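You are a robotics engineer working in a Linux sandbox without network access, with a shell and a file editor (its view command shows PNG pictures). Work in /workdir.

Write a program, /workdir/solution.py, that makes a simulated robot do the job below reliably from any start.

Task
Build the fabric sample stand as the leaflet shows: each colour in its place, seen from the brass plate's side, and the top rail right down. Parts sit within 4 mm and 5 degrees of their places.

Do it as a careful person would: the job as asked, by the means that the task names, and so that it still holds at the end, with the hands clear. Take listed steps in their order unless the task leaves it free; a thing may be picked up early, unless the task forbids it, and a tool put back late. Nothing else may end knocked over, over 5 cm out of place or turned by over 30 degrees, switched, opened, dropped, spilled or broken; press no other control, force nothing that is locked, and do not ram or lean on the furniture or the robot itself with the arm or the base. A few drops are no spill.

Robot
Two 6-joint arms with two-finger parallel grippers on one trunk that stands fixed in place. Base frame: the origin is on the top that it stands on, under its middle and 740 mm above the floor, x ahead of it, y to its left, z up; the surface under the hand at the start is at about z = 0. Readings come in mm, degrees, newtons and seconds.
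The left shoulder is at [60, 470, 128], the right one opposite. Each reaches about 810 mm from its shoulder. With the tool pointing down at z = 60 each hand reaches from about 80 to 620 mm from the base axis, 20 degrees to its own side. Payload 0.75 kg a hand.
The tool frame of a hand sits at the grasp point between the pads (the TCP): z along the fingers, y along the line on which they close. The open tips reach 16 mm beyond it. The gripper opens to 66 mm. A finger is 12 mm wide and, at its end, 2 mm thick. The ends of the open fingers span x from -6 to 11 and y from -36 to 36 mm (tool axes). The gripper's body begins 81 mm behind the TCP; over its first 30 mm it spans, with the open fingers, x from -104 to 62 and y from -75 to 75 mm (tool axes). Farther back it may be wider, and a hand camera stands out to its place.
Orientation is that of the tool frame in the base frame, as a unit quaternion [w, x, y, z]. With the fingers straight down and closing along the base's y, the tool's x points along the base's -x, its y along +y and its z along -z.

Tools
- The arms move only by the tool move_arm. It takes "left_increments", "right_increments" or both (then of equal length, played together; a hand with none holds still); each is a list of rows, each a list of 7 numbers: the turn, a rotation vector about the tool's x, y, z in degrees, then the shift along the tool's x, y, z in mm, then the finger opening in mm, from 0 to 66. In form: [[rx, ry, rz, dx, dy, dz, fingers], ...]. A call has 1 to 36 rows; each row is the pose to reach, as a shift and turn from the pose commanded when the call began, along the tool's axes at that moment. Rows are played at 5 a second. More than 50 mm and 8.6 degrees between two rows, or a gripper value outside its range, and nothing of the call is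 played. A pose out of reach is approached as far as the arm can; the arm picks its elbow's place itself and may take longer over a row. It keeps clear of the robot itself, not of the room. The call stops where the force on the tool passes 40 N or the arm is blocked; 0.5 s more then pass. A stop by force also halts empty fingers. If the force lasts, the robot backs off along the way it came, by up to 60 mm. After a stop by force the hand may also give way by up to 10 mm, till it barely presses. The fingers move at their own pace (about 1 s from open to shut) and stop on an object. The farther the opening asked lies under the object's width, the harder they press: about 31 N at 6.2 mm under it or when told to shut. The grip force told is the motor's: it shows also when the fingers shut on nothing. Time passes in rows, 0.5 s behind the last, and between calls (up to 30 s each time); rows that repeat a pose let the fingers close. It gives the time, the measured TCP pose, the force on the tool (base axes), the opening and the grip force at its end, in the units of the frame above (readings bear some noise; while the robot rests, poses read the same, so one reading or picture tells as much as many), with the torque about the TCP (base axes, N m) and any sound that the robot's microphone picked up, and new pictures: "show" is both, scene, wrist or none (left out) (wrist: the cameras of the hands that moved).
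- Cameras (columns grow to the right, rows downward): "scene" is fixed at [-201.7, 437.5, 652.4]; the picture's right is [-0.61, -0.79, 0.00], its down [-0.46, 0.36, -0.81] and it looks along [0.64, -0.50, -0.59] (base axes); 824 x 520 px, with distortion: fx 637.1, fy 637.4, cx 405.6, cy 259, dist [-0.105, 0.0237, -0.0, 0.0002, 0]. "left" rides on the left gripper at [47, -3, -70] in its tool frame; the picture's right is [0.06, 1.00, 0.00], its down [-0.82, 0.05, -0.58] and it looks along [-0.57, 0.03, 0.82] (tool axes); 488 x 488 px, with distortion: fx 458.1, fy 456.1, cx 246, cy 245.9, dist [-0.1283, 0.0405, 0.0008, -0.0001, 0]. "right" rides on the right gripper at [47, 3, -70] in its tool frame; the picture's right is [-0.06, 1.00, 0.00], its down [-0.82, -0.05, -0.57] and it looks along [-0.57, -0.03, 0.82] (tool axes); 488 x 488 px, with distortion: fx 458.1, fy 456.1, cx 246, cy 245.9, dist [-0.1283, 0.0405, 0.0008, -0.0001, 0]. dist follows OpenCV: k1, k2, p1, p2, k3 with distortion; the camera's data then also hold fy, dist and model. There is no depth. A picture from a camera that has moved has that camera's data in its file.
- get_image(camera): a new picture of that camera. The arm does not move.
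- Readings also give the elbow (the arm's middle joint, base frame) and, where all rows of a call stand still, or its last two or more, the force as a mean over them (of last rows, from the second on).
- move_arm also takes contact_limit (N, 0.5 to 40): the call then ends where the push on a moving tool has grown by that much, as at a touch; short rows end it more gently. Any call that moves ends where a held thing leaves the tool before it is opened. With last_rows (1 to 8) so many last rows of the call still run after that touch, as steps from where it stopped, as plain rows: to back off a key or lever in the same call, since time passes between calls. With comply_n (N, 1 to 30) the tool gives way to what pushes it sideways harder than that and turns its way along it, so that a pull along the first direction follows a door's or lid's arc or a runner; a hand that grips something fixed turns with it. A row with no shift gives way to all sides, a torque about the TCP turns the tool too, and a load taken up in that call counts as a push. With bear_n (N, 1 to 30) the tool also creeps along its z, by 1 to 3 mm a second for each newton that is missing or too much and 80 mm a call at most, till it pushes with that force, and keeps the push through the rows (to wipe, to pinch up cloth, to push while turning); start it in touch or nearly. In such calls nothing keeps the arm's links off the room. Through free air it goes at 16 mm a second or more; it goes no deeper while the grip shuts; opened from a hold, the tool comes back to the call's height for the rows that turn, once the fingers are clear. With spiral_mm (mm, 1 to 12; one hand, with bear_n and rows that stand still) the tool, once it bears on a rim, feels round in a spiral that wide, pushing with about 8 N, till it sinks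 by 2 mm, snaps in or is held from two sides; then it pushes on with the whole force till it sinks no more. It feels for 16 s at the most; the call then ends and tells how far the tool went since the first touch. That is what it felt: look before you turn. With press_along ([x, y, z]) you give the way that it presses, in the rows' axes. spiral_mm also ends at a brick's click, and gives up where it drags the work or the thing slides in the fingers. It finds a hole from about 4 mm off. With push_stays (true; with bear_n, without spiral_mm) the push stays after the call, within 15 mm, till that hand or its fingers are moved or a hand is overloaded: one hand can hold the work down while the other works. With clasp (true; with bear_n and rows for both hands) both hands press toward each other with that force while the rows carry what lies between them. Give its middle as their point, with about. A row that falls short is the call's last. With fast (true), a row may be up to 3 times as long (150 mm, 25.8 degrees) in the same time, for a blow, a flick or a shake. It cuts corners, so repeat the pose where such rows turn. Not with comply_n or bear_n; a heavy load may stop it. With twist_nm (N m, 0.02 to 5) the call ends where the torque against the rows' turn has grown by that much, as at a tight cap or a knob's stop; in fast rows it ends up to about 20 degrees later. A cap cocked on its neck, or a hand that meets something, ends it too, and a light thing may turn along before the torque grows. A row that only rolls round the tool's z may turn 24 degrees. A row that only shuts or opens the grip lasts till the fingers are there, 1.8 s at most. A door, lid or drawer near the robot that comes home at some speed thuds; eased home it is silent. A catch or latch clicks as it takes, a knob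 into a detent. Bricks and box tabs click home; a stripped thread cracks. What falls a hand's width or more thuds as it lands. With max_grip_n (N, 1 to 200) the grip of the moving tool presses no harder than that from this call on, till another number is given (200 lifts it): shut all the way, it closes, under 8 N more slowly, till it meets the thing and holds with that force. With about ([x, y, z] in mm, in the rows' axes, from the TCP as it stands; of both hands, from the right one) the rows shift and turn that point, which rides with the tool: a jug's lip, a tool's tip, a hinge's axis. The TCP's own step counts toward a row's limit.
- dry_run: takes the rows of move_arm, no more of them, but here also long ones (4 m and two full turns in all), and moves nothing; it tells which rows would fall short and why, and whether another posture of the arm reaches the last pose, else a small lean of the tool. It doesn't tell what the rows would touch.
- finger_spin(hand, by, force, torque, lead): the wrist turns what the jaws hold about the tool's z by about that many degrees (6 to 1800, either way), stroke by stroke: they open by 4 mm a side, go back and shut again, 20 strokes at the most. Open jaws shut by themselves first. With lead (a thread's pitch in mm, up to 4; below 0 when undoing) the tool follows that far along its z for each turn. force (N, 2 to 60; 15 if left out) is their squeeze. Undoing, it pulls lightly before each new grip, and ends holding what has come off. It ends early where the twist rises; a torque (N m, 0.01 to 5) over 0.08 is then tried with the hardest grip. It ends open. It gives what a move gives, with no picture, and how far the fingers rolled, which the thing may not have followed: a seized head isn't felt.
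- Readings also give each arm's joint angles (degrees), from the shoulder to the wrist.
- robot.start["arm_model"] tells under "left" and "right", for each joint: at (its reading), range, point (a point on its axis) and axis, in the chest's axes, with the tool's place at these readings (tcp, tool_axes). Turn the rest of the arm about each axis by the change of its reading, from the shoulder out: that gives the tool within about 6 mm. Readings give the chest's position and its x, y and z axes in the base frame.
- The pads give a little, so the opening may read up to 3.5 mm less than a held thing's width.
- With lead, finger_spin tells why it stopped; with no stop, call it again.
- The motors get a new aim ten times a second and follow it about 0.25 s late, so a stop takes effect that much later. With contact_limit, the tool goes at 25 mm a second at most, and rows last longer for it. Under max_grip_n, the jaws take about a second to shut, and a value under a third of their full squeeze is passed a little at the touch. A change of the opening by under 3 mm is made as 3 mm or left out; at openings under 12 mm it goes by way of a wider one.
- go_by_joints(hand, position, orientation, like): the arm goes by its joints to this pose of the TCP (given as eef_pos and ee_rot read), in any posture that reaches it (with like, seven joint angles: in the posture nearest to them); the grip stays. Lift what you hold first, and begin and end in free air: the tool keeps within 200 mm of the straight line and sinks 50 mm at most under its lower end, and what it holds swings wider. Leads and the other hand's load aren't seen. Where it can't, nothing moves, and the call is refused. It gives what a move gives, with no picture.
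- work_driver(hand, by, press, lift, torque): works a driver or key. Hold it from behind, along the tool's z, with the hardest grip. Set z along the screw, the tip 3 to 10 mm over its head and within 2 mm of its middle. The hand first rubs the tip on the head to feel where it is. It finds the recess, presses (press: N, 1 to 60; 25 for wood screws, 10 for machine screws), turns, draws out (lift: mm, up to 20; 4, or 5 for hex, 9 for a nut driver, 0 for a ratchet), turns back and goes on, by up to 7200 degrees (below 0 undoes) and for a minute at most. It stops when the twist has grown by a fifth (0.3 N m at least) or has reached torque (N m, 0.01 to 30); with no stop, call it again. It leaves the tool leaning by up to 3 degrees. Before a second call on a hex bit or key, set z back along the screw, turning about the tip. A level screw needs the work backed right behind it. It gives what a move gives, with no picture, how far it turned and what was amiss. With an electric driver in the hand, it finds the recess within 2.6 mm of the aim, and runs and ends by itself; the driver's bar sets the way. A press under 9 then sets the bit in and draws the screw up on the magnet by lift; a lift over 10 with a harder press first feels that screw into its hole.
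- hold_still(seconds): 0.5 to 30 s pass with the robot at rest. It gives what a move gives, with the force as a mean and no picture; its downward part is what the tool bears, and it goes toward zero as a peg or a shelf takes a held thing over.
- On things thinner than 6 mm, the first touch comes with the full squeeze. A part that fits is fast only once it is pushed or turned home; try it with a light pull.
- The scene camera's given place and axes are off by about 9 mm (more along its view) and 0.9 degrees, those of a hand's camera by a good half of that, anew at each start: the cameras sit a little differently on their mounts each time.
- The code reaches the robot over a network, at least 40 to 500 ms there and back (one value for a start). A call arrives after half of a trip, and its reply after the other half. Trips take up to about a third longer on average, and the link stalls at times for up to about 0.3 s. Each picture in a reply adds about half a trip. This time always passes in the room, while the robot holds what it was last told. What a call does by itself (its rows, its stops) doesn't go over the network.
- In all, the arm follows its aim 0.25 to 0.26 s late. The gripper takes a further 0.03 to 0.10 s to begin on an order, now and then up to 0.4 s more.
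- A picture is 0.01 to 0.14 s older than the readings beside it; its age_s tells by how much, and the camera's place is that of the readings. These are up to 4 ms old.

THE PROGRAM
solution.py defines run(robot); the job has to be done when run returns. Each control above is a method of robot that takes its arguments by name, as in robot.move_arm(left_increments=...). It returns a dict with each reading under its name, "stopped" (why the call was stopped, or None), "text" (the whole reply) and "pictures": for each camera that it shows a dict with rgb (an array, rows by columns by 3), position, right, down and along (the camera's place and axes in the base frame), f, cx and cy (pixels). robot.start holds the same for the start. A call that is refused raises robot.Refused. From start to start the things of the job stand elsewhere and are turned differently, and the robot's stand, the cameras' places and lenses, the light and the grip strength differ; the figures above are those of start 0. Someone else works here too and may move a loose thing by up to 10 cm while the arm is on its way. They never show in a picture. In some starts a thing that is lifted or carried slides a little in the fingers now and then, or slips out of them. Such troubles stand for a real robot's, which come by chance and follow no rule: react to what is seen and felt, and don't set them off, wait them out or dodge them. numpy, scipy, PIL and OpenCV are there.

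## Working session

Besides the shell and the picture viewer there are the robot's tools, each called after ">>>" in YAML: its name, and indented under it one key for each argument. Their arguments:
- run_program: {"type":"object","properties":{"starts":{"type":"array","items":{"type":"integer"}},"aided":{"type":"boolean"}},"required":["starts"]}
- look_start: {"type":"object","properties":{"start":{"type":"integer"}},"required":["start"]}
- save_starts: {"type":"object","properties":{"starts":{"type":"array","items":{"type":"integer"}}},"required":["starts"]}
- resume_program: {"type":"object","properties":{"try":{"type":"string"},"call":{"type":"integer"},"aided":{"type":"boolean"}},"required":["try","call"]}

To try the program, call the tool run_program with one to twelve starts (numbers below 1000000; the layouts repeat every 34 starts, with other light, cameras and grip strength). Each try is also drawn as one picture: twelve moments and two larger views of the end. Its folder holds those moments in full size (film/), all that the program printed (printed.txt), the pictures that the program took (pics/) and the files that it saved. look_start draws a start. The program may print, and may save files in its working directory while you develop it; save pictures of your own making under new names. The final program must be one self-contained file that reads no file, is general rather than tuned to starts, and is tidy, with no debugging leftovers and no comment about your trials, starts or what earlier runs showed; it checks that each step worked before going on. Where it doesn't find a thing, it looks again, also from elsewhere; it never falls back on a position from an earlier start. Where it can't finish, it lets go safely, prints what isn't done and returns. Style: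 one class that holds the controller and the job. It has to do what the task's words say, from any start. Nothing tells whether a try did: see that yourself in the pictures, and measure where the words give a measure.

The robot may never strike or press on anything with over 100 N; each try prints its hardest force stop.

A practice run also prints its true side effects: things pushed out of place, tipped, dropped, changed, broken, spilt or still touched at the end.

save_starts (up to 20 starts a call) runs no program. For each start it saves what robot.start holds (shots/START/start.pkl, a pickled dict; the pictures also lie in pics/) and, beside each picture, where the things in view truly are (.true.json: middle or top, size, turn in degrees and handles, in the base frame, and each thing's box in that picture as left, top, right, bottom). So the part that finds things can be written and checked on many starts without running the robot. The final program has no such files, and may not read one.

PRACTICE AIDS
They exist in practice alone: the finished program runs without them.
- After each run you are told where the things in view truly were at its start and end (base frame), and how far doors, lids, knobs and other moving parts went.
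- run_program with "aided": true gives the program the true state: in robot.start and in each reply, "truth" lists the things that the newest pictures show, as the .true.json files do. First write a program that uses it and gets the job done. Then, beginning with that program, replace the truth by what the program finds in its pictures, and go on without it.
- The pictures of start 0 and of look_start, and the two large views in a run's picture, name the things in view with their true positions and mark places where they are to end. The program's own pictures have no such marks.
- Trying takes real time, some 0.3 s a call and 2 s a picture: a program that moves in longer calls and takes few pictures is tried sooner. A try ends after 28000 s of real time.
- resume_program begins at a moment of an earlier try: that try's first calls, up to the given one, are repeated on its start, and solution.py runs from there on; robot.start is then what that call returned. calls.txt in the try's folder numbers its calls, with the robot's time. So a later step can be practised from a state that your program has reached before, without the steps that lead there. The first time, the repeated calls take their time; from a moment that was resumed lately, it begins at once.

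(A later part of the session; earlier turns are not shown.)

View /workdir/dev/a.png

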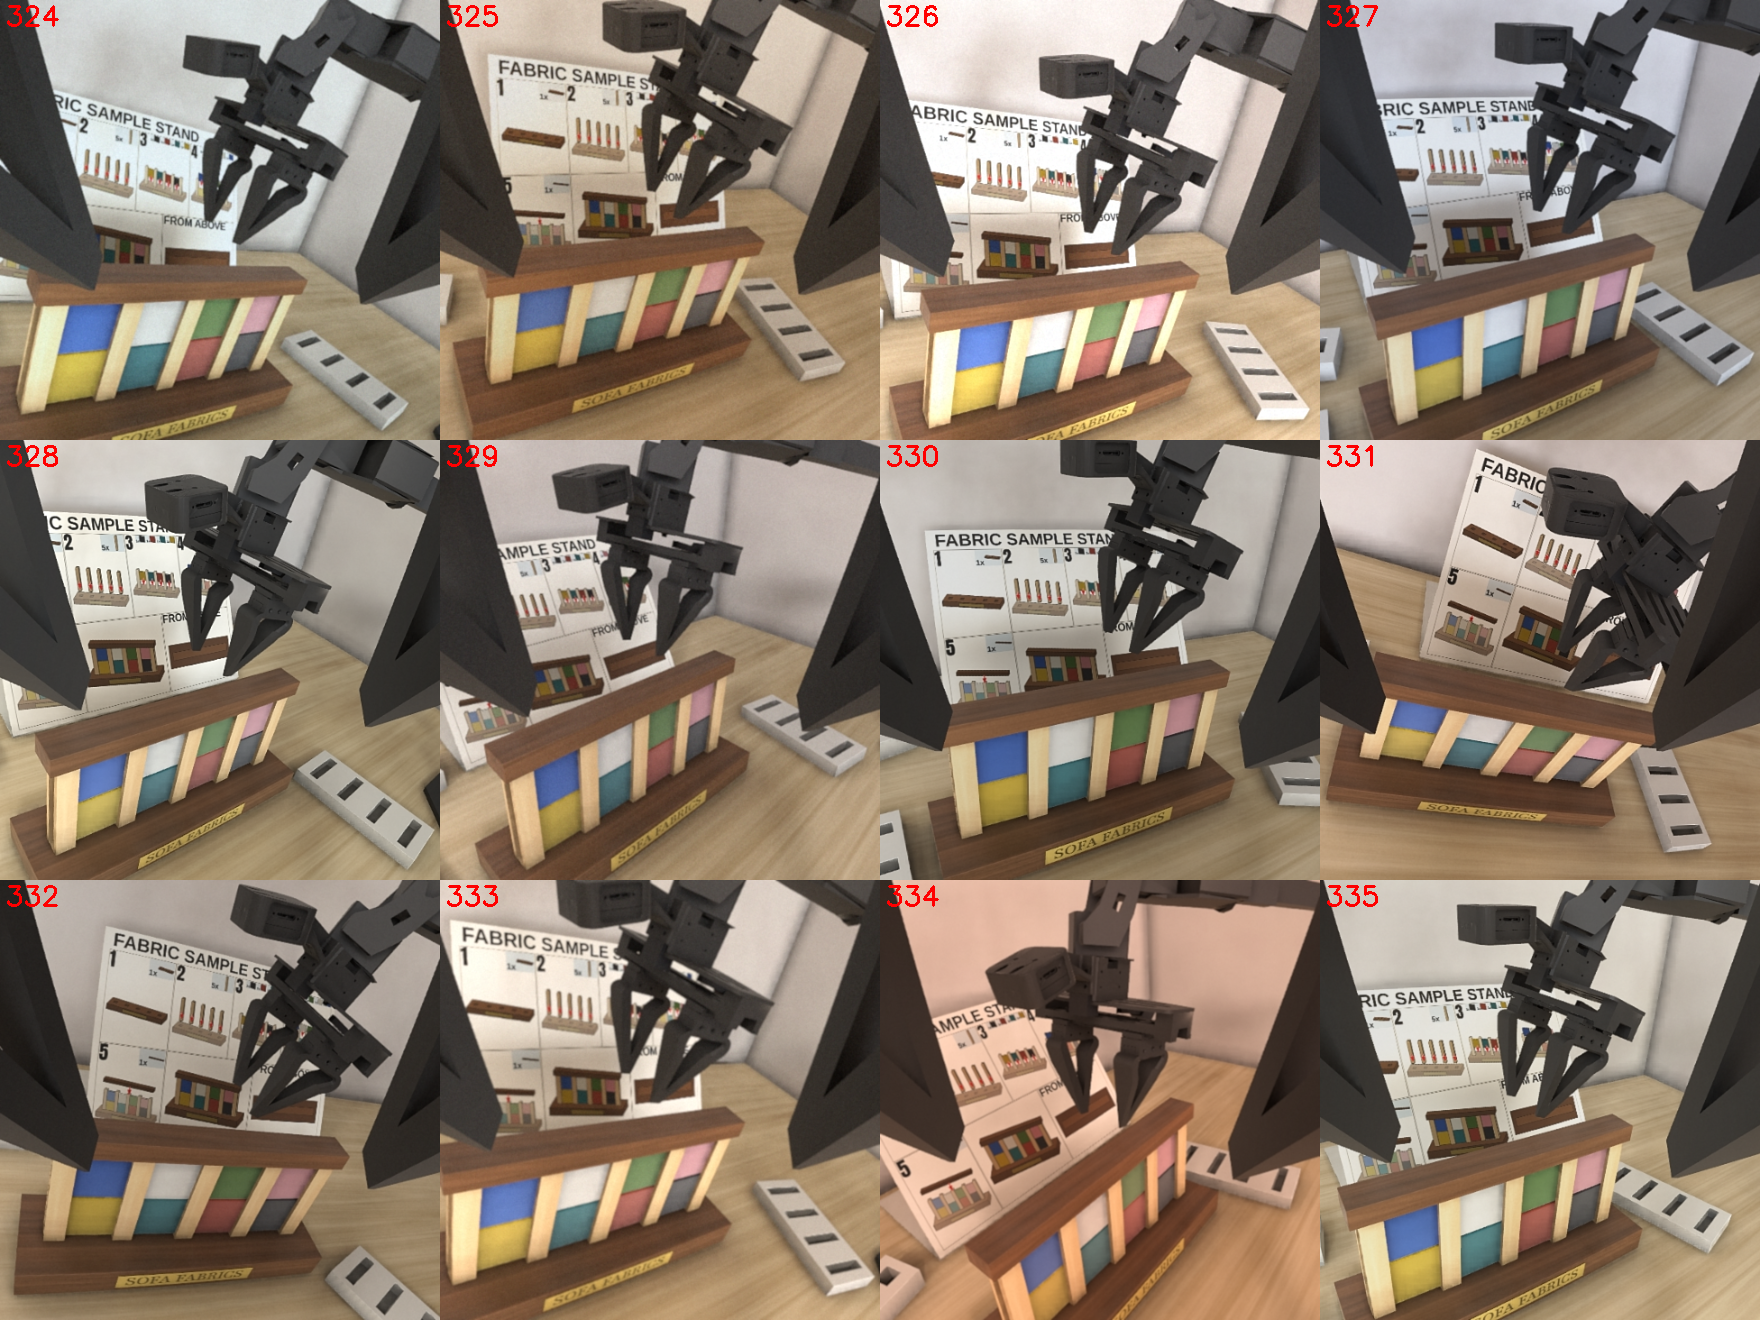

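```bash
cd /workdir && grep -n "^class \|^def \|^import\|^from\|open(\|print(\|truth\|pickle\|imwrite\|\.save" solution.py; sed -n 1,330p solution.py
```

```text
7:import contextlib
8:import itertools
9:import math
10:from types import SimpleNamespace
12:import cv2
13:import numpy as np
14:from numpy.linalg import inv, norm
15:from scipy.linalg import block_diag
16:from scipy.optimize import linear_sum_assignment
17:from scipy.spatial import ConvexHull
18:from scipy.spatial.transform import Rotation
58:def shift(x=0.0, y=0.0, z=0.0):
64:def turn(axis, degrees):
73:def down(heading=0.0, lean=0.0):
78:def frame(six):
85:def coords(pose):
90:def put(pose, points):
94:def unit(vectors):
98:def slope(function, at, step=1e-3):
103:def links(hand, q):
114:def forward(hand, q):
118:def inverse(hand, pose, reach=REACH):
136:def slab(x, y, z):
142:def drum(radius, z):
147:def mirrored(corners, axis):
151:def solid(pieces, rounding=0.0, step=2.0):
181:def clearance(planes, points):
186:def shadowed(planes, points, eye, slack):
196:def camera_pose(picture):
202:def project(view, points):
213:def pick(image, pixels, *layer):
220:def edge_gaps(view, pixels, normals):
225:def shades(logs):
230:def separation(movers, poses, fixed, far=40.0):
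247:def make_shapes():
280:def make_grips():
302:def make_rests(kind):
310:def make_seat(parent, local, rim=0.0, fall=0.0, cost=0.0):
315:def both_ways(seat):
319:def backed_off(tool):
323:class StandBuilder:
1350:                print(mishap)
1385:                print("A part of the kit was not found.")
1387:            print(mishap)
1389:        print("Not fitted: " + ", ".join(undone) if undone else "The stand is built.")
1392:def run(robot):
"""Builds the fabric sample stand: five posts, two rows of tiles and the top rail.

Lengths are in mm and angles in degrees; a pose is a 4 x 4 matrix. The program keeps a model
of the scene as a tree of poses (arms, hand cameras, parts). A Kalman filter fits the edges of
that model to the hand cameras' pictures, which locates the parts and calibrates the arms.
"""
import contextlib
import itertools
import math
from types import SimpleNamespace

import cv2
import numpy as np
from numpy.linalg import inv, norm
from scipy.linalg import block_diag
from scipy.optimize import linear_sum_assignment
from scipy.spatial import ConvexHull
from scipy.spatial.transform import Rotation

# The arms: shoulder place, link lengths, and the joint ranges that the program uses.
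SIDE = {"left": 1, "right": -1}
OTHER = {"left": "right", "right": "left"}
SHOULDER = (60.0, 470.0, 128.0)
UPPER_ARM, FOREARM, HAND = (59.55, 300.0), 300.0, 199.7
REACH = 592.0
LOWEST = np.array([-170, -95, 15, -165, 8, -168])
HIGHEST = np.array([170, 65, 170, 165, 122, 168])

# How far each joint's command must lie from where the joint is to stop, coming from above or from below.
# The shoulder's lead also grows with the lever of the arm's weight.
LEADS = np.array([(-0.12, -0.6, -0.8, -0.15, -0.3, -0.15), (0.1, 0.25, 0.1, 0.2, 0.08, 0.15)])
LEVER_LEADS = np.array([(0, -1.65, 0, 0, 0, 0), (0, -0.35, 0, 0, 0, 0)])
OPEN = 66.0

# The leaflet: the colours from left to right as seen from the brass plate, bottom row first.
ROWS = (("yellow", "teal", "red", "black"), ("blue", "white", "green", "pink"))
PITCH = 68.0
RACK_PITCH = 48.0
BASE_TOP = 34.0
SOCKET_FLOOR = 12.0
POST_HEIGHT = 146.0
TILE_SIDE = 57.0
RAIL_POCKET = 9.5

# The attempts to bring a part in: the two directions from which it is watched, and how far aside it is aimed.
ATTEMPTS = ((10, 58, 0, 0), (58, 10, 0, 0), (15, 50, -1.2, 0), (50, 0, 1.2, 0), (25, 65, 0, 1.2), (58, 10, 0, -1.2))

# Colours relative to the table's wood, as logarithms of red, green and blue.
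TINT = {
    "base": (-0.33, -0.43, -0.39), "rail": (-0.33, -0.43, -0.39), "post": (0.15, 0.1, 0.05),
    "post rack": (0.07, 0.14, 0.29), "tile rack": (0.07, 0.14, 0.29),
    "yellow": (-0.02, -0.06, -0.68), "teal": (-0.9, -0.38, -0.16), "red": (-0.19, -0.71, -0.67),
    "black": (-0.82, -0.73, -0.52), "blue": (-0.8, -0.49, 0.11), "white": (0.13, 0.22, 0.4),
    "green": (-0.66, -0.35, -0.6), "pink": (-0.02, -0.23, -0.02),
}


def shift(x=0.0, y=0.0, z=0.0):
    pose = np.eye(4)
    pose[:3, 3] = x, y, z
    return pose


def turn(axis, degrees):
    """The pose turned about axis 0, 1 or 2."""
    c, s = math.cos(math.radians(degrees)), math.sin(math.radians(degrees))
    i, j = (axis + 1) % 3, (axis + 2) % 3
    pose = np.eye(4)
    pose[i, i], pose[i, j], pose[j, i], pose[j, j] = c, -s, s, c
    return pose


def down(heading=0.0, lean=0.0):
    """The tool pointing down and leaning toward this heading, with its camera on the low side."""
    return turn(2, heading) @ turn(1, 180 - lean)


def frame(six):
    """The pose with this shift and rotation vector."""
    pose = shift(*six[:3])
    pose[:3, :3] = cv2.Rodrigues(np.radians(np.asarray(six[3:], float)))[0]
    return pose


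def coords(pose):
    """The shift and rotation vector of a pose."""
    return np.r_[pose[:3, 3], Rotation.from_matrix(pose[:3, :3]).as_rotvec(degrees=True)]


def put(pose, points):
    return points @ pose[:3, :3].T + pose[:3, 3]


def unit(vectors):
    return vectors / np.maximum(norm(vectors, axis=-1, keepdims=True), 1e-9)


def slope(function, at, step=1e-3):
    value = function(at)
    return np.stack([(function(at + d) - value) / step for d in np.eye(len(at)) * step], -1)


def links(hand, q):
    """The frames of the six joints, the last of them at the grasp point."""
    s = -SIDE[hand]
    waist = shift(*np.multiply(SHOULDER, (1, -s, 1))) @ turn(2, s * q[0])
    shoulder = waist @ turn(1, q[1])
    elbow = shoulder @ shift(UPPER_ARM[0], 0, UPPER_ARM[1]) @ turn(1, q[2])
    forearm = elbow @ shift(z=FOREARM) @ turn(2, s * q[3])
    wrist = forearm @ turn(1, q[4])
    return waist, shoulder, elbow, forearm, wrist, wrist @ shift(z=HAND) @ turn(2, s * q[5])


def forward(hand, q):
    return links(hand, q)[5]


def inverse(hand, pose, reach=REACH):
    """The joint angles for a tool pose, or None if it is out of range."""
    s = -SIDE[hand]
    wrist = pose[:3, 3] - HAND * pose[:3, 2] - np.multiply(SHOULDER, (1, -s, 1))
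    far, upper = norm(wrist), math.hypot(*UPPER_ARM)
    if not 120 < far < reach:
        return None
    bend = math.degrees(math.atan2(*UPPER_ARM))
    heading = math.degrees(math.atan2(wrist[1], wrist[0]))
    q1 = math.degrees(math.atan2(math.hypot(*wrist[:2]), wrist[2])
                      - math.acos((upper ** 2 + far ** 2 - FOREARM ** 2) / (2 * upper * far))) - bend
    q2 = 180 + bend - math.degrees(math.acos((upper ** 2 + FOREARM ** 2 - far ** 2) / (2 * upper * FOREARM)))
    r = (turn(2, heading) @ turn(1, q1 + q2))[:3, :3].T @ pose[:3, :3]
    q3, q5 = s * np.degrees(np.arctan2((r[1, 2], r[2, 1]), (r[0, 2], -r[2, 0])))
    q = np.array([s * heading, q1, q2, q3, math.degrees(math.acos(np.clip(r[2, 2], -1, 1))), q5])
    return q if (q > LOWEST).all() and (q < HIGHEST).all() else None


def slab(x, y, z):
    """The corners of a box; each argument is a range, a half width, or for z a single height."""
    spans = [v if np.ndim(v) else (-v, v) for v in (x, y)]
    return np.array(list(itertools.product(*spans, np.atleast_1d(z))), float)


def drum(radius, z):
    """The corners of an upright eight-sided prism."""
    return np.array([put(turn(2, angle), np.array([radius, 0, h])) for angle in np.arange(22.5, 360, 45) for h in z])


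def mirrored(corners, axis):
    return [corners, corners * np.where(np.arange(3) == axis, -1, 1)]


def solid(pieces, rounding=0.0, step=2.0):
    """A shape made of convex pieces: their planes, and samples along its outward edges."""
    planes, edges = [], []
    for corners in pieces:
        faces = np.unique(ConvexHull(corners).equations.round(5), axis=0)
        planes.append(faces)
        on = np.abs(corners @ faces[:, :3].T + faces[:, 3]) < 0.01
        for i, j in itertools.combinations(range(len(faces)), 2):
            ends = corners[on[:, i] & on[:, j]]
            if len(ends) > 1:
                along = unit(np.cross(faces[i, :3], faces[j, :3]))
                a, b = ends[np.argsort(ends @ along)[[0, -1]]]
                count = max(1, round(norm(b - a) / step))
                edges += [(a + (b - a) * (k + 0.5) / count, along, faces[i, :3], faces[j, :3]) for k in range(count)]
    most = max(map(len, planes))
    planes = np.array([np.pad(p, ((0, most - len(p)), (0, 0)), "edge") for p in planes])
    points, along, one, two = np.swapaxes(edges, 0, 1)
    cos = (one * two).sum(1, keepdims=True)
    bare = np.ones(len(points), bool)
    for a, b in ((one, two), (two, one)):
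        bare &= clearance(planes, points + 0.2 * a - 0.3 * unit(b - cos * a)) > 0
    planes[..., 3] -= rounding
    corners = np.vstack(pieces)
    skin = np.vstack([corners, (points + rounding * (one + two))[bare][::math.ceil(8 / step)]])
    low, high = corners.min(0) - rounding, corners.max(0) + rounding
    return SimpleNamespace(planes=planes, points=points[bare], along=along[bare], step=step, rounding=rounding,
                           faces=np.stack([one, two], 1)[bare], sharp=cos[bare, 0] < 0.5, skin=skin,
                           low=low, high=high, box=slab(*np.c_[low, high]))


def clearance(planes, points):
    """About how far each point lies outside a shape; below zero inside it."""
    return (planes[..., :3] @ points.T + planes[..., 3:]).max(1).min(0)


def shadowed(planes, points, eye, slack):
    """Whether the shape, grown by slack, lies between each point and the eye."""
    near = planes[..., :3] @ points.T + planes[..., 3:] - slack
    drop = near - (planes[..., :3] @ eye + planes[..., 3] - slack)[..., None]
    cross = near / np.where(np.abs(drop) < 1e-9, 1e-9, drop)
    enter = np.where(drop > -1e-9, cross, 0).max(1).clip(0)
    leave = np.where(drop > -1e-9, 1, cross).min(1).clip(None, 1)
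    return (enter < leave).any(0)


def camera_pose(picture):
    pose = shift(*picture["position"])
    pose[:3, :3] = Rotation.from_matrix(np.c_[picture["right"], picture["down"], picture["along"]]).as_matrix()
    return pose


def project(view, points):
    """The pixels of points that are given in the camera's frame."""
    k1, k2, p1, p2 = view.dist[:4]
    depth = np.maximum(points[..., 2], 1)
    x, y = points[..., 0] / depth, points[..., 1] / depth
    r = np.minimum(x * x + y * y, 1.5)
    gain = 1 + k1 * r + k2 * r * r
    return np.stack([x * gain + 2 * p1 * x * y + p2 * (r + 2 * x * x),
                     y * gain + 2 * p2 * x * y + p1 * (r + 2 * y * y)], -1) * view.focus + view.centre


def pick(image, pixels, *layer):
    """The image's values at these pixels; outside of it, those of its border."""
    rows, columns = image.shape[len(layer):][:2]
    index = (pixels + 0.5).astype(int)
    return image[(*layer, index[..., 1].clip(0, rows - 1), index[..., 0].clip(0, columns - 1))]


def edge_gaps(view, pixels, normals):
    """How far each pixel lies from a strong edge that runs across its normal."""
    return pick(view.gaps, pixels, np.round(np.arctan2(normals[..., 1], normals[..., 0]) * 8 / np.pi).astype(int) % 8)


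def shades(logs):
    """Brightness and two weighted colour differences from logarithms of red, green and blue."""
    return np.asarray(logs, np.float32) @ np.float32([[1 / 3, 3, 0], [1 / 3, -3, 2], [1 / 3, 0, -2]])


def separation(movers, poses, fixed, far=40.0):
    """For each pose of some moving shapes, their least distance from fixed shapes."""
    least = np.full(len(poses), float(far))
    for shape, local in movers:
        places = poses @ local
        for other, pose in fixed:
            into = inv(pose) @ places
            centres = into[:, :3, :3] @ (shape.low + shape.high) / 2 + into[:, :3, 3]
            apart = norm(np.maximum(other.low - centres, centres - other.high).clip(0), axis=1)
            near = np.flatnonzero(apart < norm(shape.high - shape.low) / 2 + far)
            for probe, body, moves in ((shape, other, into[near]), (other, shape, inv(into[near]))):
                points = probe.skin @ moves[:, :3, :3].transpose(0, 2, 1) + moves[:, None, :3, 3]
                index = np.nonzero(((points > body.low - far) & (points < body.high + far)).all(-1))
                np.minimum.at(least, near[index[0]], clearance(body.planes, points[index]))
    return least


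def make_shapes():
    """The parts stand on z = 0 with their row along y; the hand's pieces are in tool axes."""
    ribs = [-170, *np.add.outer(PITCH * np.arange(-2, 3), (-10.4, 10.4)).ravel(), 170]
    base = mirrored(slab((11.4, 50), 170, (0, BASE_TOP)), 0)
    base += [slab(11.4, span, (SOCKET_FLOOR, BASE_TOP)) for span in np.reshape(ribs, (-1, 2))]
    base += [slab(11.4, 170, (0, SOCKET_FLOOR))]
    flange = np.vstack([slab((6.5, 11), 10, (21, POST_HEIGHT - 4)), slab((8.5, 10), 8.8, POST_HEIGHT)])
    web = np.vstack([slab(7, 5, (21, POST_HEIGHT - 6)), slab(7, 3, POST_HEIGHT)])
    foot = np.vstack([slab(11, 10, (2, 21)), slab(10, 9, 0)])
    finger = np.vstack([slab((-4, 6), (0, 2), 16), slab((-26, 26), (4, 25), -44), slab(21, (7, 27), -81)])
    palm = [slab((-27, 23), 75, (-102, -81)), slab((-38, 30), 32, (-230, -102)), slab((23, 60), 13, (-88, -64)),
            slab((-110, -27), 25, (-140, -90))]
    leaflet = np.vstack([slab((190, 390), (-300, 135), 0), slab((320, 390), (-300, 135), 270)])
    bystanders = np.vstack([slab((-100, 375), (540, 900), (0, 50)), slab((-100, 375), (640, 900), 160)])
    walls = [slab((375, 400), 900, (0, 900)), slab((-600, 400), (-690, -665), (0, 900))]
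    mounts = [drum(radius, z) + (SHOULDER[0], side * SHOULDER[1], 0)
              for radius, z in ((114, (0, 12)), (70, (0, 150))) for side in (1, -1)]
    return {
        "base": solid(base),
        "post": solid([*mirrored(flange, 0), web, foot]),
        "tile": solid([slab(3.2, TILE_SIDE / 2 - 2.8, (2.8, TILE_SIDE - 2.8))], rounding=2.8),
        "rail": solid([slab(16.5, 152.5, (0.5, 19.5))], rounding=0.5),
        "post rack": solid([slab(30, 120, (0, 28))]),
        "tile rack": solid([slab(95, 39, (0, 20))]),
        "finger": solid([finger], step=5),
        "palm": solid(palm, step=10),
        "link": solid([slab(42, 42, (-30, FOREARM + 30))], step=25),
        "robot": solid([slab(55, 55, (0, 900)), *mounts], step=40),
        "backdrop": solid([leaflet, bystanders, *walls], step=20),
        "table": solid([slab(1500, 1500, (-500, -2.5))], step=3000),
    }


def make_grips():
    """The ways to hold each kind of part: the tool's pose in its frame, its width there, and a cost."""
    def grip(tool, width, cost):
        return SimpleNamespace(tool=tool, width=width, cost=cost)

    post = [grip(shift(z=POST_HEIGHT - 18) @ down(heading, lean) @ shift(z=-back), 22 if heading % 180 else 20,
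                 abs(lean - 20) / 150 + back / 20 + (0 if heading % 180 else 0.2))
            for heading, lean, back in itertools.product((0, 90, 180, 270), (-45, 0, 15, 25, 35, 45, 60), (0, 8))
            if heading % 180 or abs(lean) > 30]
    post += [grip(shift(z=height) @ down(heading, lean) @ shift(z=-15), 22 if heading % 180 else 20,
                  1.2 + abs(height - 100) / 100)
             for heading, lean, height in itertools.product((0, 90, 180, 270), (-90, 90), (10, 45, 80, 115, 134))]
    tile = [grip(turn(2, heading) @ shift(-back, 0, TILE_SIDE - deep) @ down(0, lean), 12, lean / 200 + cost)
            for heading, lean, (back, deep, cost) in itertools.product(
                (90, 270), (0, 10, 20, 30, 40), ((0, 8, 0), (6, 8, 0.06), (16, 2, 0.6)))]
    tile += [grip(shift(z=TILE_SIDE - 24) @ down(heading, lean) @ shift(z=-back), TILE_SIDE, 1)
             for heading, (lean, back) in itertools.product((0, 180), ((55, 12), (65, 12), (90, 13), (-90, 13)))]
    rail = [grip(shift(0, along, 21) @ down(heading, lean), 34, lean / 100 + abs(along) / 50)
            for heading, lean, along in itertools.product((90, 270), (0, 10, 20, 30), (0, -60, 60, -115, 115))]
    return {"post": post, "tile": tile, "rail": rail}


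def make_rests(kind):
    """The poses in which a thing can come to rest on the table."""
    if kind == "post":
        return [np.eye(4)] + [turn(2, yaw) @ shift(-POST_HEIGHT / 2, 0, height) @ turn(1, 90) @ turn(2, roll)
                              for yaw in (0, 180) for roll, height in ((0, 11), (90, 10))]
    return [np.eye(4)] + [shift(-TILE_SIDE / 2, 0, 6) @ turn(1, 90)] * (kind == "tile")


def make_seat(parent, local, rim=0.0, fall=0.0, cost=0.0):
    """A place for a part, which enters it at the height of the rim and may slide down the last of the fall."""
    return SimpleNamespace(parent=parent, local=local, rim=rim, fall=fall, cost=cost)


def both_ways(seat):
    return seat, make_seat(seat.parent, seat.local @ turn(2, 180), seat.rim, seat.fall, seat.cost + 0.6)


def backed_off(tool):
    return shift(z=15) @ tool @ shift(z=-45)


class StandBuilder:
    """The controller and the job."""

    def __init__(self, robot):
        self.robot, self.mishaps = robot, (InterruptedError, robot.Refused)
        self.random = np.random.default_rng(0)
        self.shapes, self.grips = make_shapes(), make_grips()
        self.nodes, self.arms = {}, {}
```

```bash
cd /workdir && sed -n 330,700p solution.py
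```

```text
        self.nodes, self.arms = {}, {}
        self.state, self.spread = np.zeros(0), np.zeros((0, 0))
        for hand in SIDE:
            picture = robot.start["pictures"][hand]
            lens = SimpleNamespace(eye=hand + " eye", dist=picture["dist"], size=np.array(picture["rgb"].shape[1::-1]),
                                   focus=np.array([picture["f"], picture["fy"]]),
                                   centre=np.array([picture["cx"], picture["cy"]]))
            self.arms[hand] = SimpleNamespace(q=None, aim=None, gap=OPEN, opening=OPEN, lens=lens, synced=False,
                                              leads=LEADS.copy(), way=np.ones(6, int), grip=None)
            self.attach(hand + " arm", None, None, (1, 1, 1, 2.5, 2, 3.5))
            self.attach(hand + " posture", hand + " arm", np.eye(4), np.zeros(6))
            self.attach(hand, hand + " posture", np.eye(4), np.zeros(6))
        self.read(robot.start)
        for hand in SIDE:
            mount = inv(self.pose(hand)) @ camera_pose(robot.start["pictures"][hand])
            self.attach(hand + " eye", hand, mount, (5, 5, 7, 0.5, 0.5, 0.5))

    # ------------------------------------------------------------------ the model of the scene

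    def attach(self, name, parent, local, sigma, kind=None):
        """Puts a thing into the model, or anew: at a pose in its parent's frame, this uncertain."""
        if name not in self.nodes:
            self.nodes[name] = SimpleNamespace(slot=slice(len(self.state), len(self.state) + 6), kind=kind,
                                               tint=shades(TINT.get(kind, (0, 0, 0))))
            self.state, self.spread = np.r_[self.state, np.zeros(6)], block_diag(self.spread, np.zeros((6, 6)))
        node = self.nodes[name]
        node.parent, node.local = parent, local
        self.state[node.slot] = self.spread[node.slot] = self.spread[:, node.slot] = 0
        self.spread[node.slot, node.slot] = np.diag(np.square(sigma))

    def forget(self, name, kind=None):
        """Marks a thing as not found yet."""
        self.attach(name, None, shift(z=-999), np.zeros(6), kind)

    def loosen(self, name, sigma, axes=None):
        """Adds to the uncertainty of a thing's pose, along its own axes or those of the given pose."""
        offset = np.eye(4) if axes is None else inv(axes) @ self.pose(name)
        rates = slope(lambda six: coords(inv(offset) @ frame(six) @ offset), np.zeros(6)) * sigma
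        slot = self.nodes[name].slot
        self.spread[slot, slot] += rates @ rates.T

    def nudge(self, name, move):
        """Moves a thing in the model, along its own axes."""
        node = self.nodes[name]
        estimate = frame(self.state[node.slot])
        node.local = node.local @ estimate @ move @ inv(estimate)

    def pose(self, name):
        """The estimated pose of a thing in the base frame."""
        if name is None:
            return np.eye(4)
        node = self.nodes[name]
        if node.local is None:
            hand = name.split()[0]
            return forward(hand, self.joints(hand))
        return self.pose(node.parent) @ node.local @ frame(self.state[node.slot])

    def twists(self, name):
        """How each entry of the state moves a thing: velocity at the origin, and spin."""
        if name is None:
            return np.zeros((6, len(self.state)))
        node = self.nodes[name]
        result = self.twists(node.parent)
        if node.local is None:
            hand = name.split()[0]
            joints = np.array(links(hand, self.joints(hand)))
            axes = np.where(np.array([1, 0, 0, 1, 0, 1])[:, None], -SIDE[hand] * joints[:, :3, 2], joints[:, :3, 1])
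            spins = np.radians(axes)
            result[:, node.slot] = np.c_[np.cross(joints[:, :3, 3], spins), spins].T
        else:
            pose = self.pose(name)
            axes, spins = pose[:3, :3].T, np.radians(pose[:3, :3].T)
            result[:, node.slot] = np.block([[axes, 0 * axes], [np.cross(pose[:3, 3], spins), spins]]).T
        return result

    def joints(self, hand):
        """The estimated true joint angles."""
        return self.arms[hand].q + self.state[self.nodes[hand + " arm"].slot]

    def hand_bodies(self, pose, opening):
        finger = self.shapes["finger"]
        sides = [np.diag([1, side, 1, 1]) @ shift(y=opening / 2) for side in (1, -1)]
        return [(self.shapes["palm"], pose)] + [(finger, pose @ side) for side in sides]

    def parts(self):
        return [name for name, node in self.nodes.items() if node.kind]

    def shape(self, name):
        return self.shapes[self.nodes[name].kind]

    def read(self, reply):
        """Takes in a reply. The readings of the tool and its camera sharpen the joint angles."""
        for hand, arm in self.arms.items():
            tool = shift(*reply[hand + "_eef_pos"])
            tool[:3, :3] = Rotation.from_quat(np.roll(reply[hand + "_ee_rot"], -1)).as_matrix()
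            weights = np.array([0.4, 0.4, 0.4, 1, 1, 1])
            if hand in reply.get("pictures", {}) and hand + " eye" in self.nodes:
                tool = camera_pose(reply["pictures"][hand]) @ inv(self.nodes[hand + " eye"].local)
                weights = np.array([0.4, 0.4, 0.4, 4, 4, 4])

            def misfit(q):
                return coords(inv(tool) @ forward(hand, q)) * weights

            q = np.delete(reply[hand + "_joint angles"], 2)
            rates = slope(misfit, q)
            arm.q = q - np.linalg.solve(rates.T @ rates + np.eye(6), rates.T @ misfit(q))
            arm.opening = reply[hand + "_opening"]
            self.attach(hand, hand + " posture", np.eye(4), (0.15, 0.15, 0.15, 0.04, 0.04, 0.04))
        for hand, arm in self.arms.items():
            if arm.grip and arm.opening < arm.grip.width - 6:
                name = self.load(hand)
                self.attach(name, None, self.pose(name), np.zeros(6))
                arm.grip, arm.synced, self.arms[OTHER[hand]].synced = None, False, False
                raise InterruptedError(f"the {self.nodes[name].kind} slipped out of the fingers")
        return reply

    # ------------------------------------------------------------------ seeing

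    def view(self, hand):
        """A new picture of a hand's camera, with its edges sorted by direction."""
        still = {hand + "_increments": [[0, 0, 0, 0, 0, 0, self.arms[hand].gap]]}
        picture = self.read(self.robot.move_arm(**still, show="wrist"))["pictures"][hand]
        light = cv2.GaussianBlur(picture["rgb"].astype(np.float32), (0, 0), 0.6) + 25
        image = shades(np.log(light))
        soft = cv2.GaussianBlur(image, (0, 0), 1.0)
        dx, dy = cv2.Sobel(soft, -1, 1, 0) / 8, cv2.Sobel(soft, -1, 0, 1) / 8
        tensor = (dx * dx - dy * dy).sum(-1) + 2j * (dx * dy).sum(-1)
        gradient = np.sqrt(tensor) * 4000
        edges = cv2.Canny(np.int16(gradient.real), np.int16(gradient.imag), 45, 90, L2gradient=True) > 0
        gaps = [cv2.distanceTransform(np.uint8(~edges | (np.cos(np.angle(tensor) - k * np.pi / 4) < 0.75)),
                                      cv2.DIST_L2, 3) for k in range(8)]
        return SimpleNamespace(**vars(self.arms[hand].lens), light=light, gaps=np.array(gaps),
                               colours=cv2.GaussianBlur(image, (0, 0), 1.5))

    def visible(self, view, points, margin=4):
        """Which points lie in the picture with nothing of the model in front of them."""
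        eye = self.pose(view.eye)
        inside = put(inv(eye), points)
        pixels = project(view, inside)
        clear = (inside[:, 2] > 30) & (pixels > margin).all(1) & (pixels < view.size - 1 - margin).all(1)
        bodies = [(self.shape(name), self.pose(name), -0.4) for name in self.parts()]
        for hand, arm in self.arms.items():
            palm, *fingers = self.hand_bodies(self.pose(hand), arm.opening)
            bodies += [(*body, 1.5) for body in fingers + [palm] * (view.eye != hand + " eye")]
        for shape, pose, slack in bodies:
            back = inv(pose)
            clear[clear] = ~shadowed(shape.planes, put(back, points[clear]), put(back, eye[:3, 3]),
                                     slack - shape.rounding / 2)
        return clear

    def outline(self, view, names):
        """Samples on the visible edges of these things, some pixels apart."""
        eye, rows = self.pose(view.eye), []
        for owner, name in enumerate(names):
            shape, pose = self.shape(name), self.pose(name)
            sight = put(inv(pose), eye[:3, 3]) - shape.points
            facing = np.einsum("nfk,nk->nf", shape.faces, unit(sight))
            rim = (facing.max(1) > 0) & (facing.min(1) <= 0)
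            crease = (facing.min(1) > 0.25) & shape.sharp & (shape.rounding == 0)
            across = np.cross(shape.along, unit(sight))
            spacing = shape.step * norm(across, axis=1) * view.focus[0] / norm(sight, axis=1)
            across = unit(across) * np.sign((across * shape.faces.sum(1)).sum(1, keepdims=True))
            keep = (rim | crease) & (np.diff(np.floor(np.cumsum(spacing) / 7), prepend=0) > 0)
            points = shape.points + shape.rounding * across
            end = (self.nodes[name].kind == "rail") & (np.abs(shape.along[:, 1]) < 0.5)
            rows.append(np.c_[points, shape.along, put(pose, points), rim, end, np.full(len(rim), owner)][keep])
        rows = np.vstack(rows)
        rows = rows[self.visible(view, rows[:, 6:9])]
        return SimpleNamespace(names=names, local=rows[:, :3], along=rows[:, 3:6], rim=rows[:, 9] > 0,
                               end=rows[:, 10] > 0, owner=rows[:, 11].astype(int))

    def linearise(self, view, samples):
        """The samples' pixels and normals, and how the state moves them along those normals."""
        back = inv(self.pose(view.eye))
        poses = np.array([self.pose(name) for name in samples.names])[samples.owner]
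        points = np.einsum("nij,nj->ni", poses[:, :3, :3], samples.local) + poses[:, :3, 3]
        pixels = project(view, put(back, points))
        flow = np.stack([project(view, put(back, points + d)) - pixels for d in np.eye(3) * 0.01], -1) / 0.01
        normals = unit(np.einsum("nij,njk,nk->ni", flow, poses[:, :3, :3], samples.along))[:, ::-1] * (1, -1)
        push = np.einsum("ni,nij->nj", normals, flow)
        wrench = np.c_[push, np.cross(points, push)]
        rates, own = np.zeros((len(points), len(self.state))), self.twists(view.eye)
        for owner, name in enumerate(samples.names):
            rates[samples.owner == owner] = wrench[samples.owner == owner] @ (self.twists(name) - own)
        return points, pixels, normals, rates

    def guesses(self, view, samples):
        """Different states that bring the model near to the picture's edges, by random searches in its uncertainty."""
        points, _, normals, rates = self.linearise(view, samples)
        doubt = math.sqrt(np.percentile(((rates @ self.spread) * rates).sum(1), 80))
        if doubt < 2.5:
            yield self.state
            return
        moves = self.twists(samples.names[0]) - self.twists(view.eye)
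        values, vectors = np.linalg.eigh(moves @ self.spread @ moves.T)
        roots = np.sqrt(np.maximum(values, 1e-12))
        prior, modes, changes = self.state, (vectors * roots).T, self.spread @ moves.T @ (vectors / roots)
        some = slice(None, None, len(points) // 150 + 1)
        back = inv(self.pose(view.eye))
        flows = (modes[:, None, :3] + np.cross(modes[:, None, 3:], points[some])) @ back[:3, :3].T
        points, normals, taken = put(back, points[some]), normals[some], []
        for _ in range(3):
            tries = self.random.normal(0, 1.2, (4000, 6))
            for cap in np.geomspace(np.clip(doubt / 2, 4, 12), 2.5, 6):
                pixels = project(view, points + np.tensordot(tries, flows, 1))
                cost = np.minimum(edge_gaps(view, pixels, normals) / cap, 1).mean(1) + 0.004 * (tries ** 2).sum(1)
                cost += sum((((pixels - earlier) * normals).sum(-1) ** 2).mean(1) < 5 for earlier in taken)
                best = tries[np.argsort(cost)[:40]]
                a, b, c = best[self.random.integers(40, size=(3, 800))]
                tries = np.vstack([best, a + (b - c) * self.random.uniform(0.1, 0.6, (800, 1))])
            taken.append(pixels[cost.argmin()])
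            yield prior + changes @ best[0]

    def edges_near(self, view, pixels, normals, reach):
        """The sharp edge nearest to each sample along its normal: its pixel, and whether there is one."""
        steps = np.arange(-reach - 4, reach + 4.1, 0.5)
        lines = pixels[:, None] + steps[:, None] * normals[:, None]
        sideways = normals[:, None, ::-1] * (1, -1)
        profile = np.mean([cv2.remap(view.light, np.float32(lines + k * sideways), None, cv2.INTER_LINEAR,
                                     borderMode=cv2.BORDER_REPLICATE) for k in (-3, -1.5, 0, 1.5, 3)], 0)
        profile = shades(profile / profile.mean(1, keepdims=True))
        narrow, wide = profile[:, 8:-4] - profile[:, 4:-8], profile[:, 12:] - profile[:, :-12]
        strength = ((narrow - wide / 3) * unit(narrow)).sum(-1)
        before, here, after = strength[:, :-2], strength[:, 1:-1], strength[:, 2:]
        offsets = steps[7:-7] + 0.25 * (before - after) / np.minimum(before - 2 * here + after, -1e-6)
        merit = np.where((here > before) & (here >= after) & (here > 0.018),
                         np.sqrt(here.clip(0)) * np.exp(-(steps[7:-7] / reach) ** 2), 0)
        choice = np.arange(len(pixels)), merit.argmax(1)
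        found = merit[choice] > 0
        return pixels + (offsets[choice] * found)[:, None] * normals, found

    def refine(self, view, samples, prior):
        """Moves the state onto the nearest edges. Returns its new uncertainty, and which samples lie on an edge."""
        for reach in (6, 4, 3, 2):
            points, pixels, normals, rates = self.linearise(view, samples)
            targets, found = self.edges_near(view, pixels, normals, reach)
            noise = np.hypot(1, 0.25 * view.focus[0] / norm(points - self.pose(view.eye)[:3, 3], axis=1))
            noise[points[:, 2] < 1.5] *= 4
            start, gaps, rates = self.state, ((targets - pixels) * normals).sum(1) / noise, rates / noise[:, None]
            for _ in range(3):
                misses = gaps - rates @ (self.state - start)
                weighted = rates.T * (found / (1 + (2.5 * misses / reach) ** 2) ** 2)
                gain = np.linalg.solve(np.eye(len(prior)) + self.spread @ weighted @ rates, self.spread)
                self.state = prior + gain @ (weighted @ (gaps + rates @ (start - prior)))
        found &= ~samples.end | (edge_gaps(view, pixels, normals) < 3)
        return (gain + gain.T) / 2, found & (np.abs(gaps - rates @ (self.state - start)) < 0.9)

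    def fit(self, view, names, least=0.5):
        """Updates the model from a picture of these things; tells for each the share of its outline found.

        The update is dropped if less than the least share of all their outlines is found.
        The rail's ends count apart, since its long edges match wherever it lies along them.
        """
        def share(chosen):
            ends = chosen & samples.end
            return good[chosen].sum() / max(chosen.sum(), 8) * (good[ends].sum() + 1) / (ends.sum() + 1)

        prior, samples = self.state, self.outline(view, names)
        best = prior, self.spread, dict.fromkeys(names, 0.0)
        for guess in self.guesses(view, samples) if len(samples.owner) >= 12 else ():
            self.state = guess
            samples = self.outline(view, names)
            if samples.rim.sum() < 8:
                continue
            spread, good = self.refine(view, samples, prior)
            if good[samples.rim].mean() > least:
                least = good[samples.rim].mean() + 0.04
                shares = {name: share(samples.rim & (samples.owner == owner)) for owner, name in enumerate(names)}
                best = self.state, spread, shares
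            if least > 0.94:
                break
        self.state, self.spread, shares = best
        return shares

    def agreement(self, view, name, move):
        """How well the picture shows a thing's edges, if it were moved in this way."""
        self.nudge(name, move)
        samples = self.outline(view, [name])
        _, pixels, normals, _ = self.linearise(view, samples)
        self.nudge(name, inv(move))
        return (1 - edge_gaps(view, pixels, normals).clip(0.5, 4) / 2) @ (samples.rim * (1 + 2 * samples.end))

    def centre(self, view, name):
        """Slides the model's rail along itself to where its ends are seen."""
        prior = self.state.copy(), self.spread.copy()
        self.loosen(name, (1, 0, 3, 3, 1, 1))
        self.fit(view, [name])
        best = max((shift(y=along) for along in range(-120, 121, 2)), key=lambda move: self.agreement(view, name, move))
        self.state, self.spread = prior
        self.nudge(name, best)

    def tint(self, view, name):
        """The colour of a tile's top or face, whichever is seen more squarely, relative to the table around it."""
        shape, pose, eye = self.shape(name), self.pose(name), self.pose(view.eye)
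        middle = (shape.high + shape.low) / 2
        sight = (put(inv(pose), eye[:3, 3]) - middle) * (1, 0, 1)
        side = np.where(np.abs(sight) == np.abs(sight).max(), np.sign(sight), self.random.uniform(-0.6, 0.6, (200, 3)))
        table = (pose[:3, 3] + self.random.uniform(-150, 150, (600, 3))) * (1, 1, 0)
        medians = []
        for points in (put(pose, middle + side * (shape.high - middle)), table):
            seen = self.visible(view, points)
            points = put(inv(eye), points[seen] if seen.any() else points)
            medians.append(np.median(pick(view.colours, project(view, points)), 0))
        return medians[0] - medians[1]

    def relief(self, points):
        """The heights of the base and the racks at these points of the table."""
        heights = np.zeros(len(points))
        for name in self.parts():
            if self.nodes[name].parent is None and self.pose(name)[2, 3] > -9:
                high = self.shape(name).high
                heights[(np.abs(put(inv(self.pose(name)), points)[:, :2]) < high[:2]).all(1)] = high[2]
        return heights

    def likeness(self, view, name, table):
        """How well each pixel has a thing's colour, leaving out known things of that colour."""
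        back, tint = inv(self.pose(view.eye)), self.nodes[name].tint
        wood = np.median(pick(view.colours, project(view, put(back, table))), 0)
        likeness = np.exp(-(((view.colours - wood - tint) / (0.25 + 0.4 * norm(tint)) * (0.6, 1, 1)) ** 2).sum(-1))
        for other in self.parts():
            corners = put(back @ self.pose(other), self.shape(other).box)
            if norm(self.nodes[other].tint - tint) < 0.1 and self.pose(other)[2, 3] > -9 and corners[:, 2].min() > 30:
                cv2.fillConvexPoly(likeness, cv2.convexHull(np.int32(project(view, corners))), 0)
        return likeness

    def sweep(self, view, name, rest, around, yaws):
        """The likeliest poses of a thing that rests in this way, by the edges and the colours along its top's rim."""
        eye, corners = np.float32(self.pose(view.eye)), put(rest, self.shape(name).box)
        low, high = corners.min(0), corners.max(0)
        counts = np.clip((high - low)[1::-1] / 18, 4, 9).astype(int)
        rim, out = [], []
        for axis, side in itertools.product((0, 1), (0, 1)):
            for share in (np.arange(counts[axis]) + 0.5) / counts[axis]:
                rim.append(np.r_[low[:2] + (high - low)[:2] * np.roll((side, share), axis), high[2]])
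                out.append(np.eye(3)[axis] * (2 * side - 1))
        grid = np.mgrid[-200:201:4, -200:201:4, 0:1].reshape(3, -1).T + np.r_[around[:2], 0.0]
        table = grid[self.visible(view, grid)]
        likeness = self.likeness(view, name, table if len(table) else grid)
        plain = 1 - 0.7 * np.median(likeness)
        grid[:, 2] = self.relief(grid) * (rest[2, 2] < 0.5)
        grid = grid[self.visible(view, grid, -60) & (grid[:, 0] > 0)]
        grid = grid[clearance(self.shapes["backdrop"].planes, put(inv(self.pose("base")), grid + (0, 0, 2))) > 25]
        found = []
        for yaw in yaws:
            spin = np.float32(turn(2, yaw))
            points, normals = np.float32(grid[:, None] + put(spin, np.array(rim))), put(spin, np.float32(out))
            beside = points + 5 * normals
            beside[..., 2] -= high[2] * (((eye[:3, 3] - points) * normals).sum(-1) > 0)
            pixels, inner, outer, ahead = (project(view, put(inv(eye), place)) for place in (
                points, points - 4.5 * normals, beside, points + np.cross(normals, np.float32([0, 0, 1]))))
            contrast = pick(likeness, inner) * ((1 - 0.7 * pick(likeness, outer)) / plain).clip(0, 1)
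            near = (1 - edge_gaps(view, pixels, (pixels - ahead)[..., ::-1] * (-1, 1)) / 7).clip(0.25) * contrast
            score = (near * ((pixels > 0) & (pixels < view.size)).all(-1)).mean(1)
            found += [(score[i], shift(*grid[i]) @ turn(2, yaw) @ rest) for i in np.argsort(-score)[:3]]
        best = []
        for score, pose in sorted(found, key=lambda entry: -entry[0]):
            if all(np.abs(coords(inv(pose) @ other)).max() > 14 for _, other in best):
                best.append((score, pose))
        return best[:4]

    # ------------------------------------------------------------------ moving

    def load(self, hand):
        """The name of the part in this hand, or None."""
        return next((name for name in self.parts() if self.nodes[name].parent == hand), None)

    def kit(self, skip):
        return [(self.shape(name), self.pose(name)) for name in self.parts() if name != skip]

    def things(self, skip):
        """The shapes of all that stands on the table, but for one part."""
```

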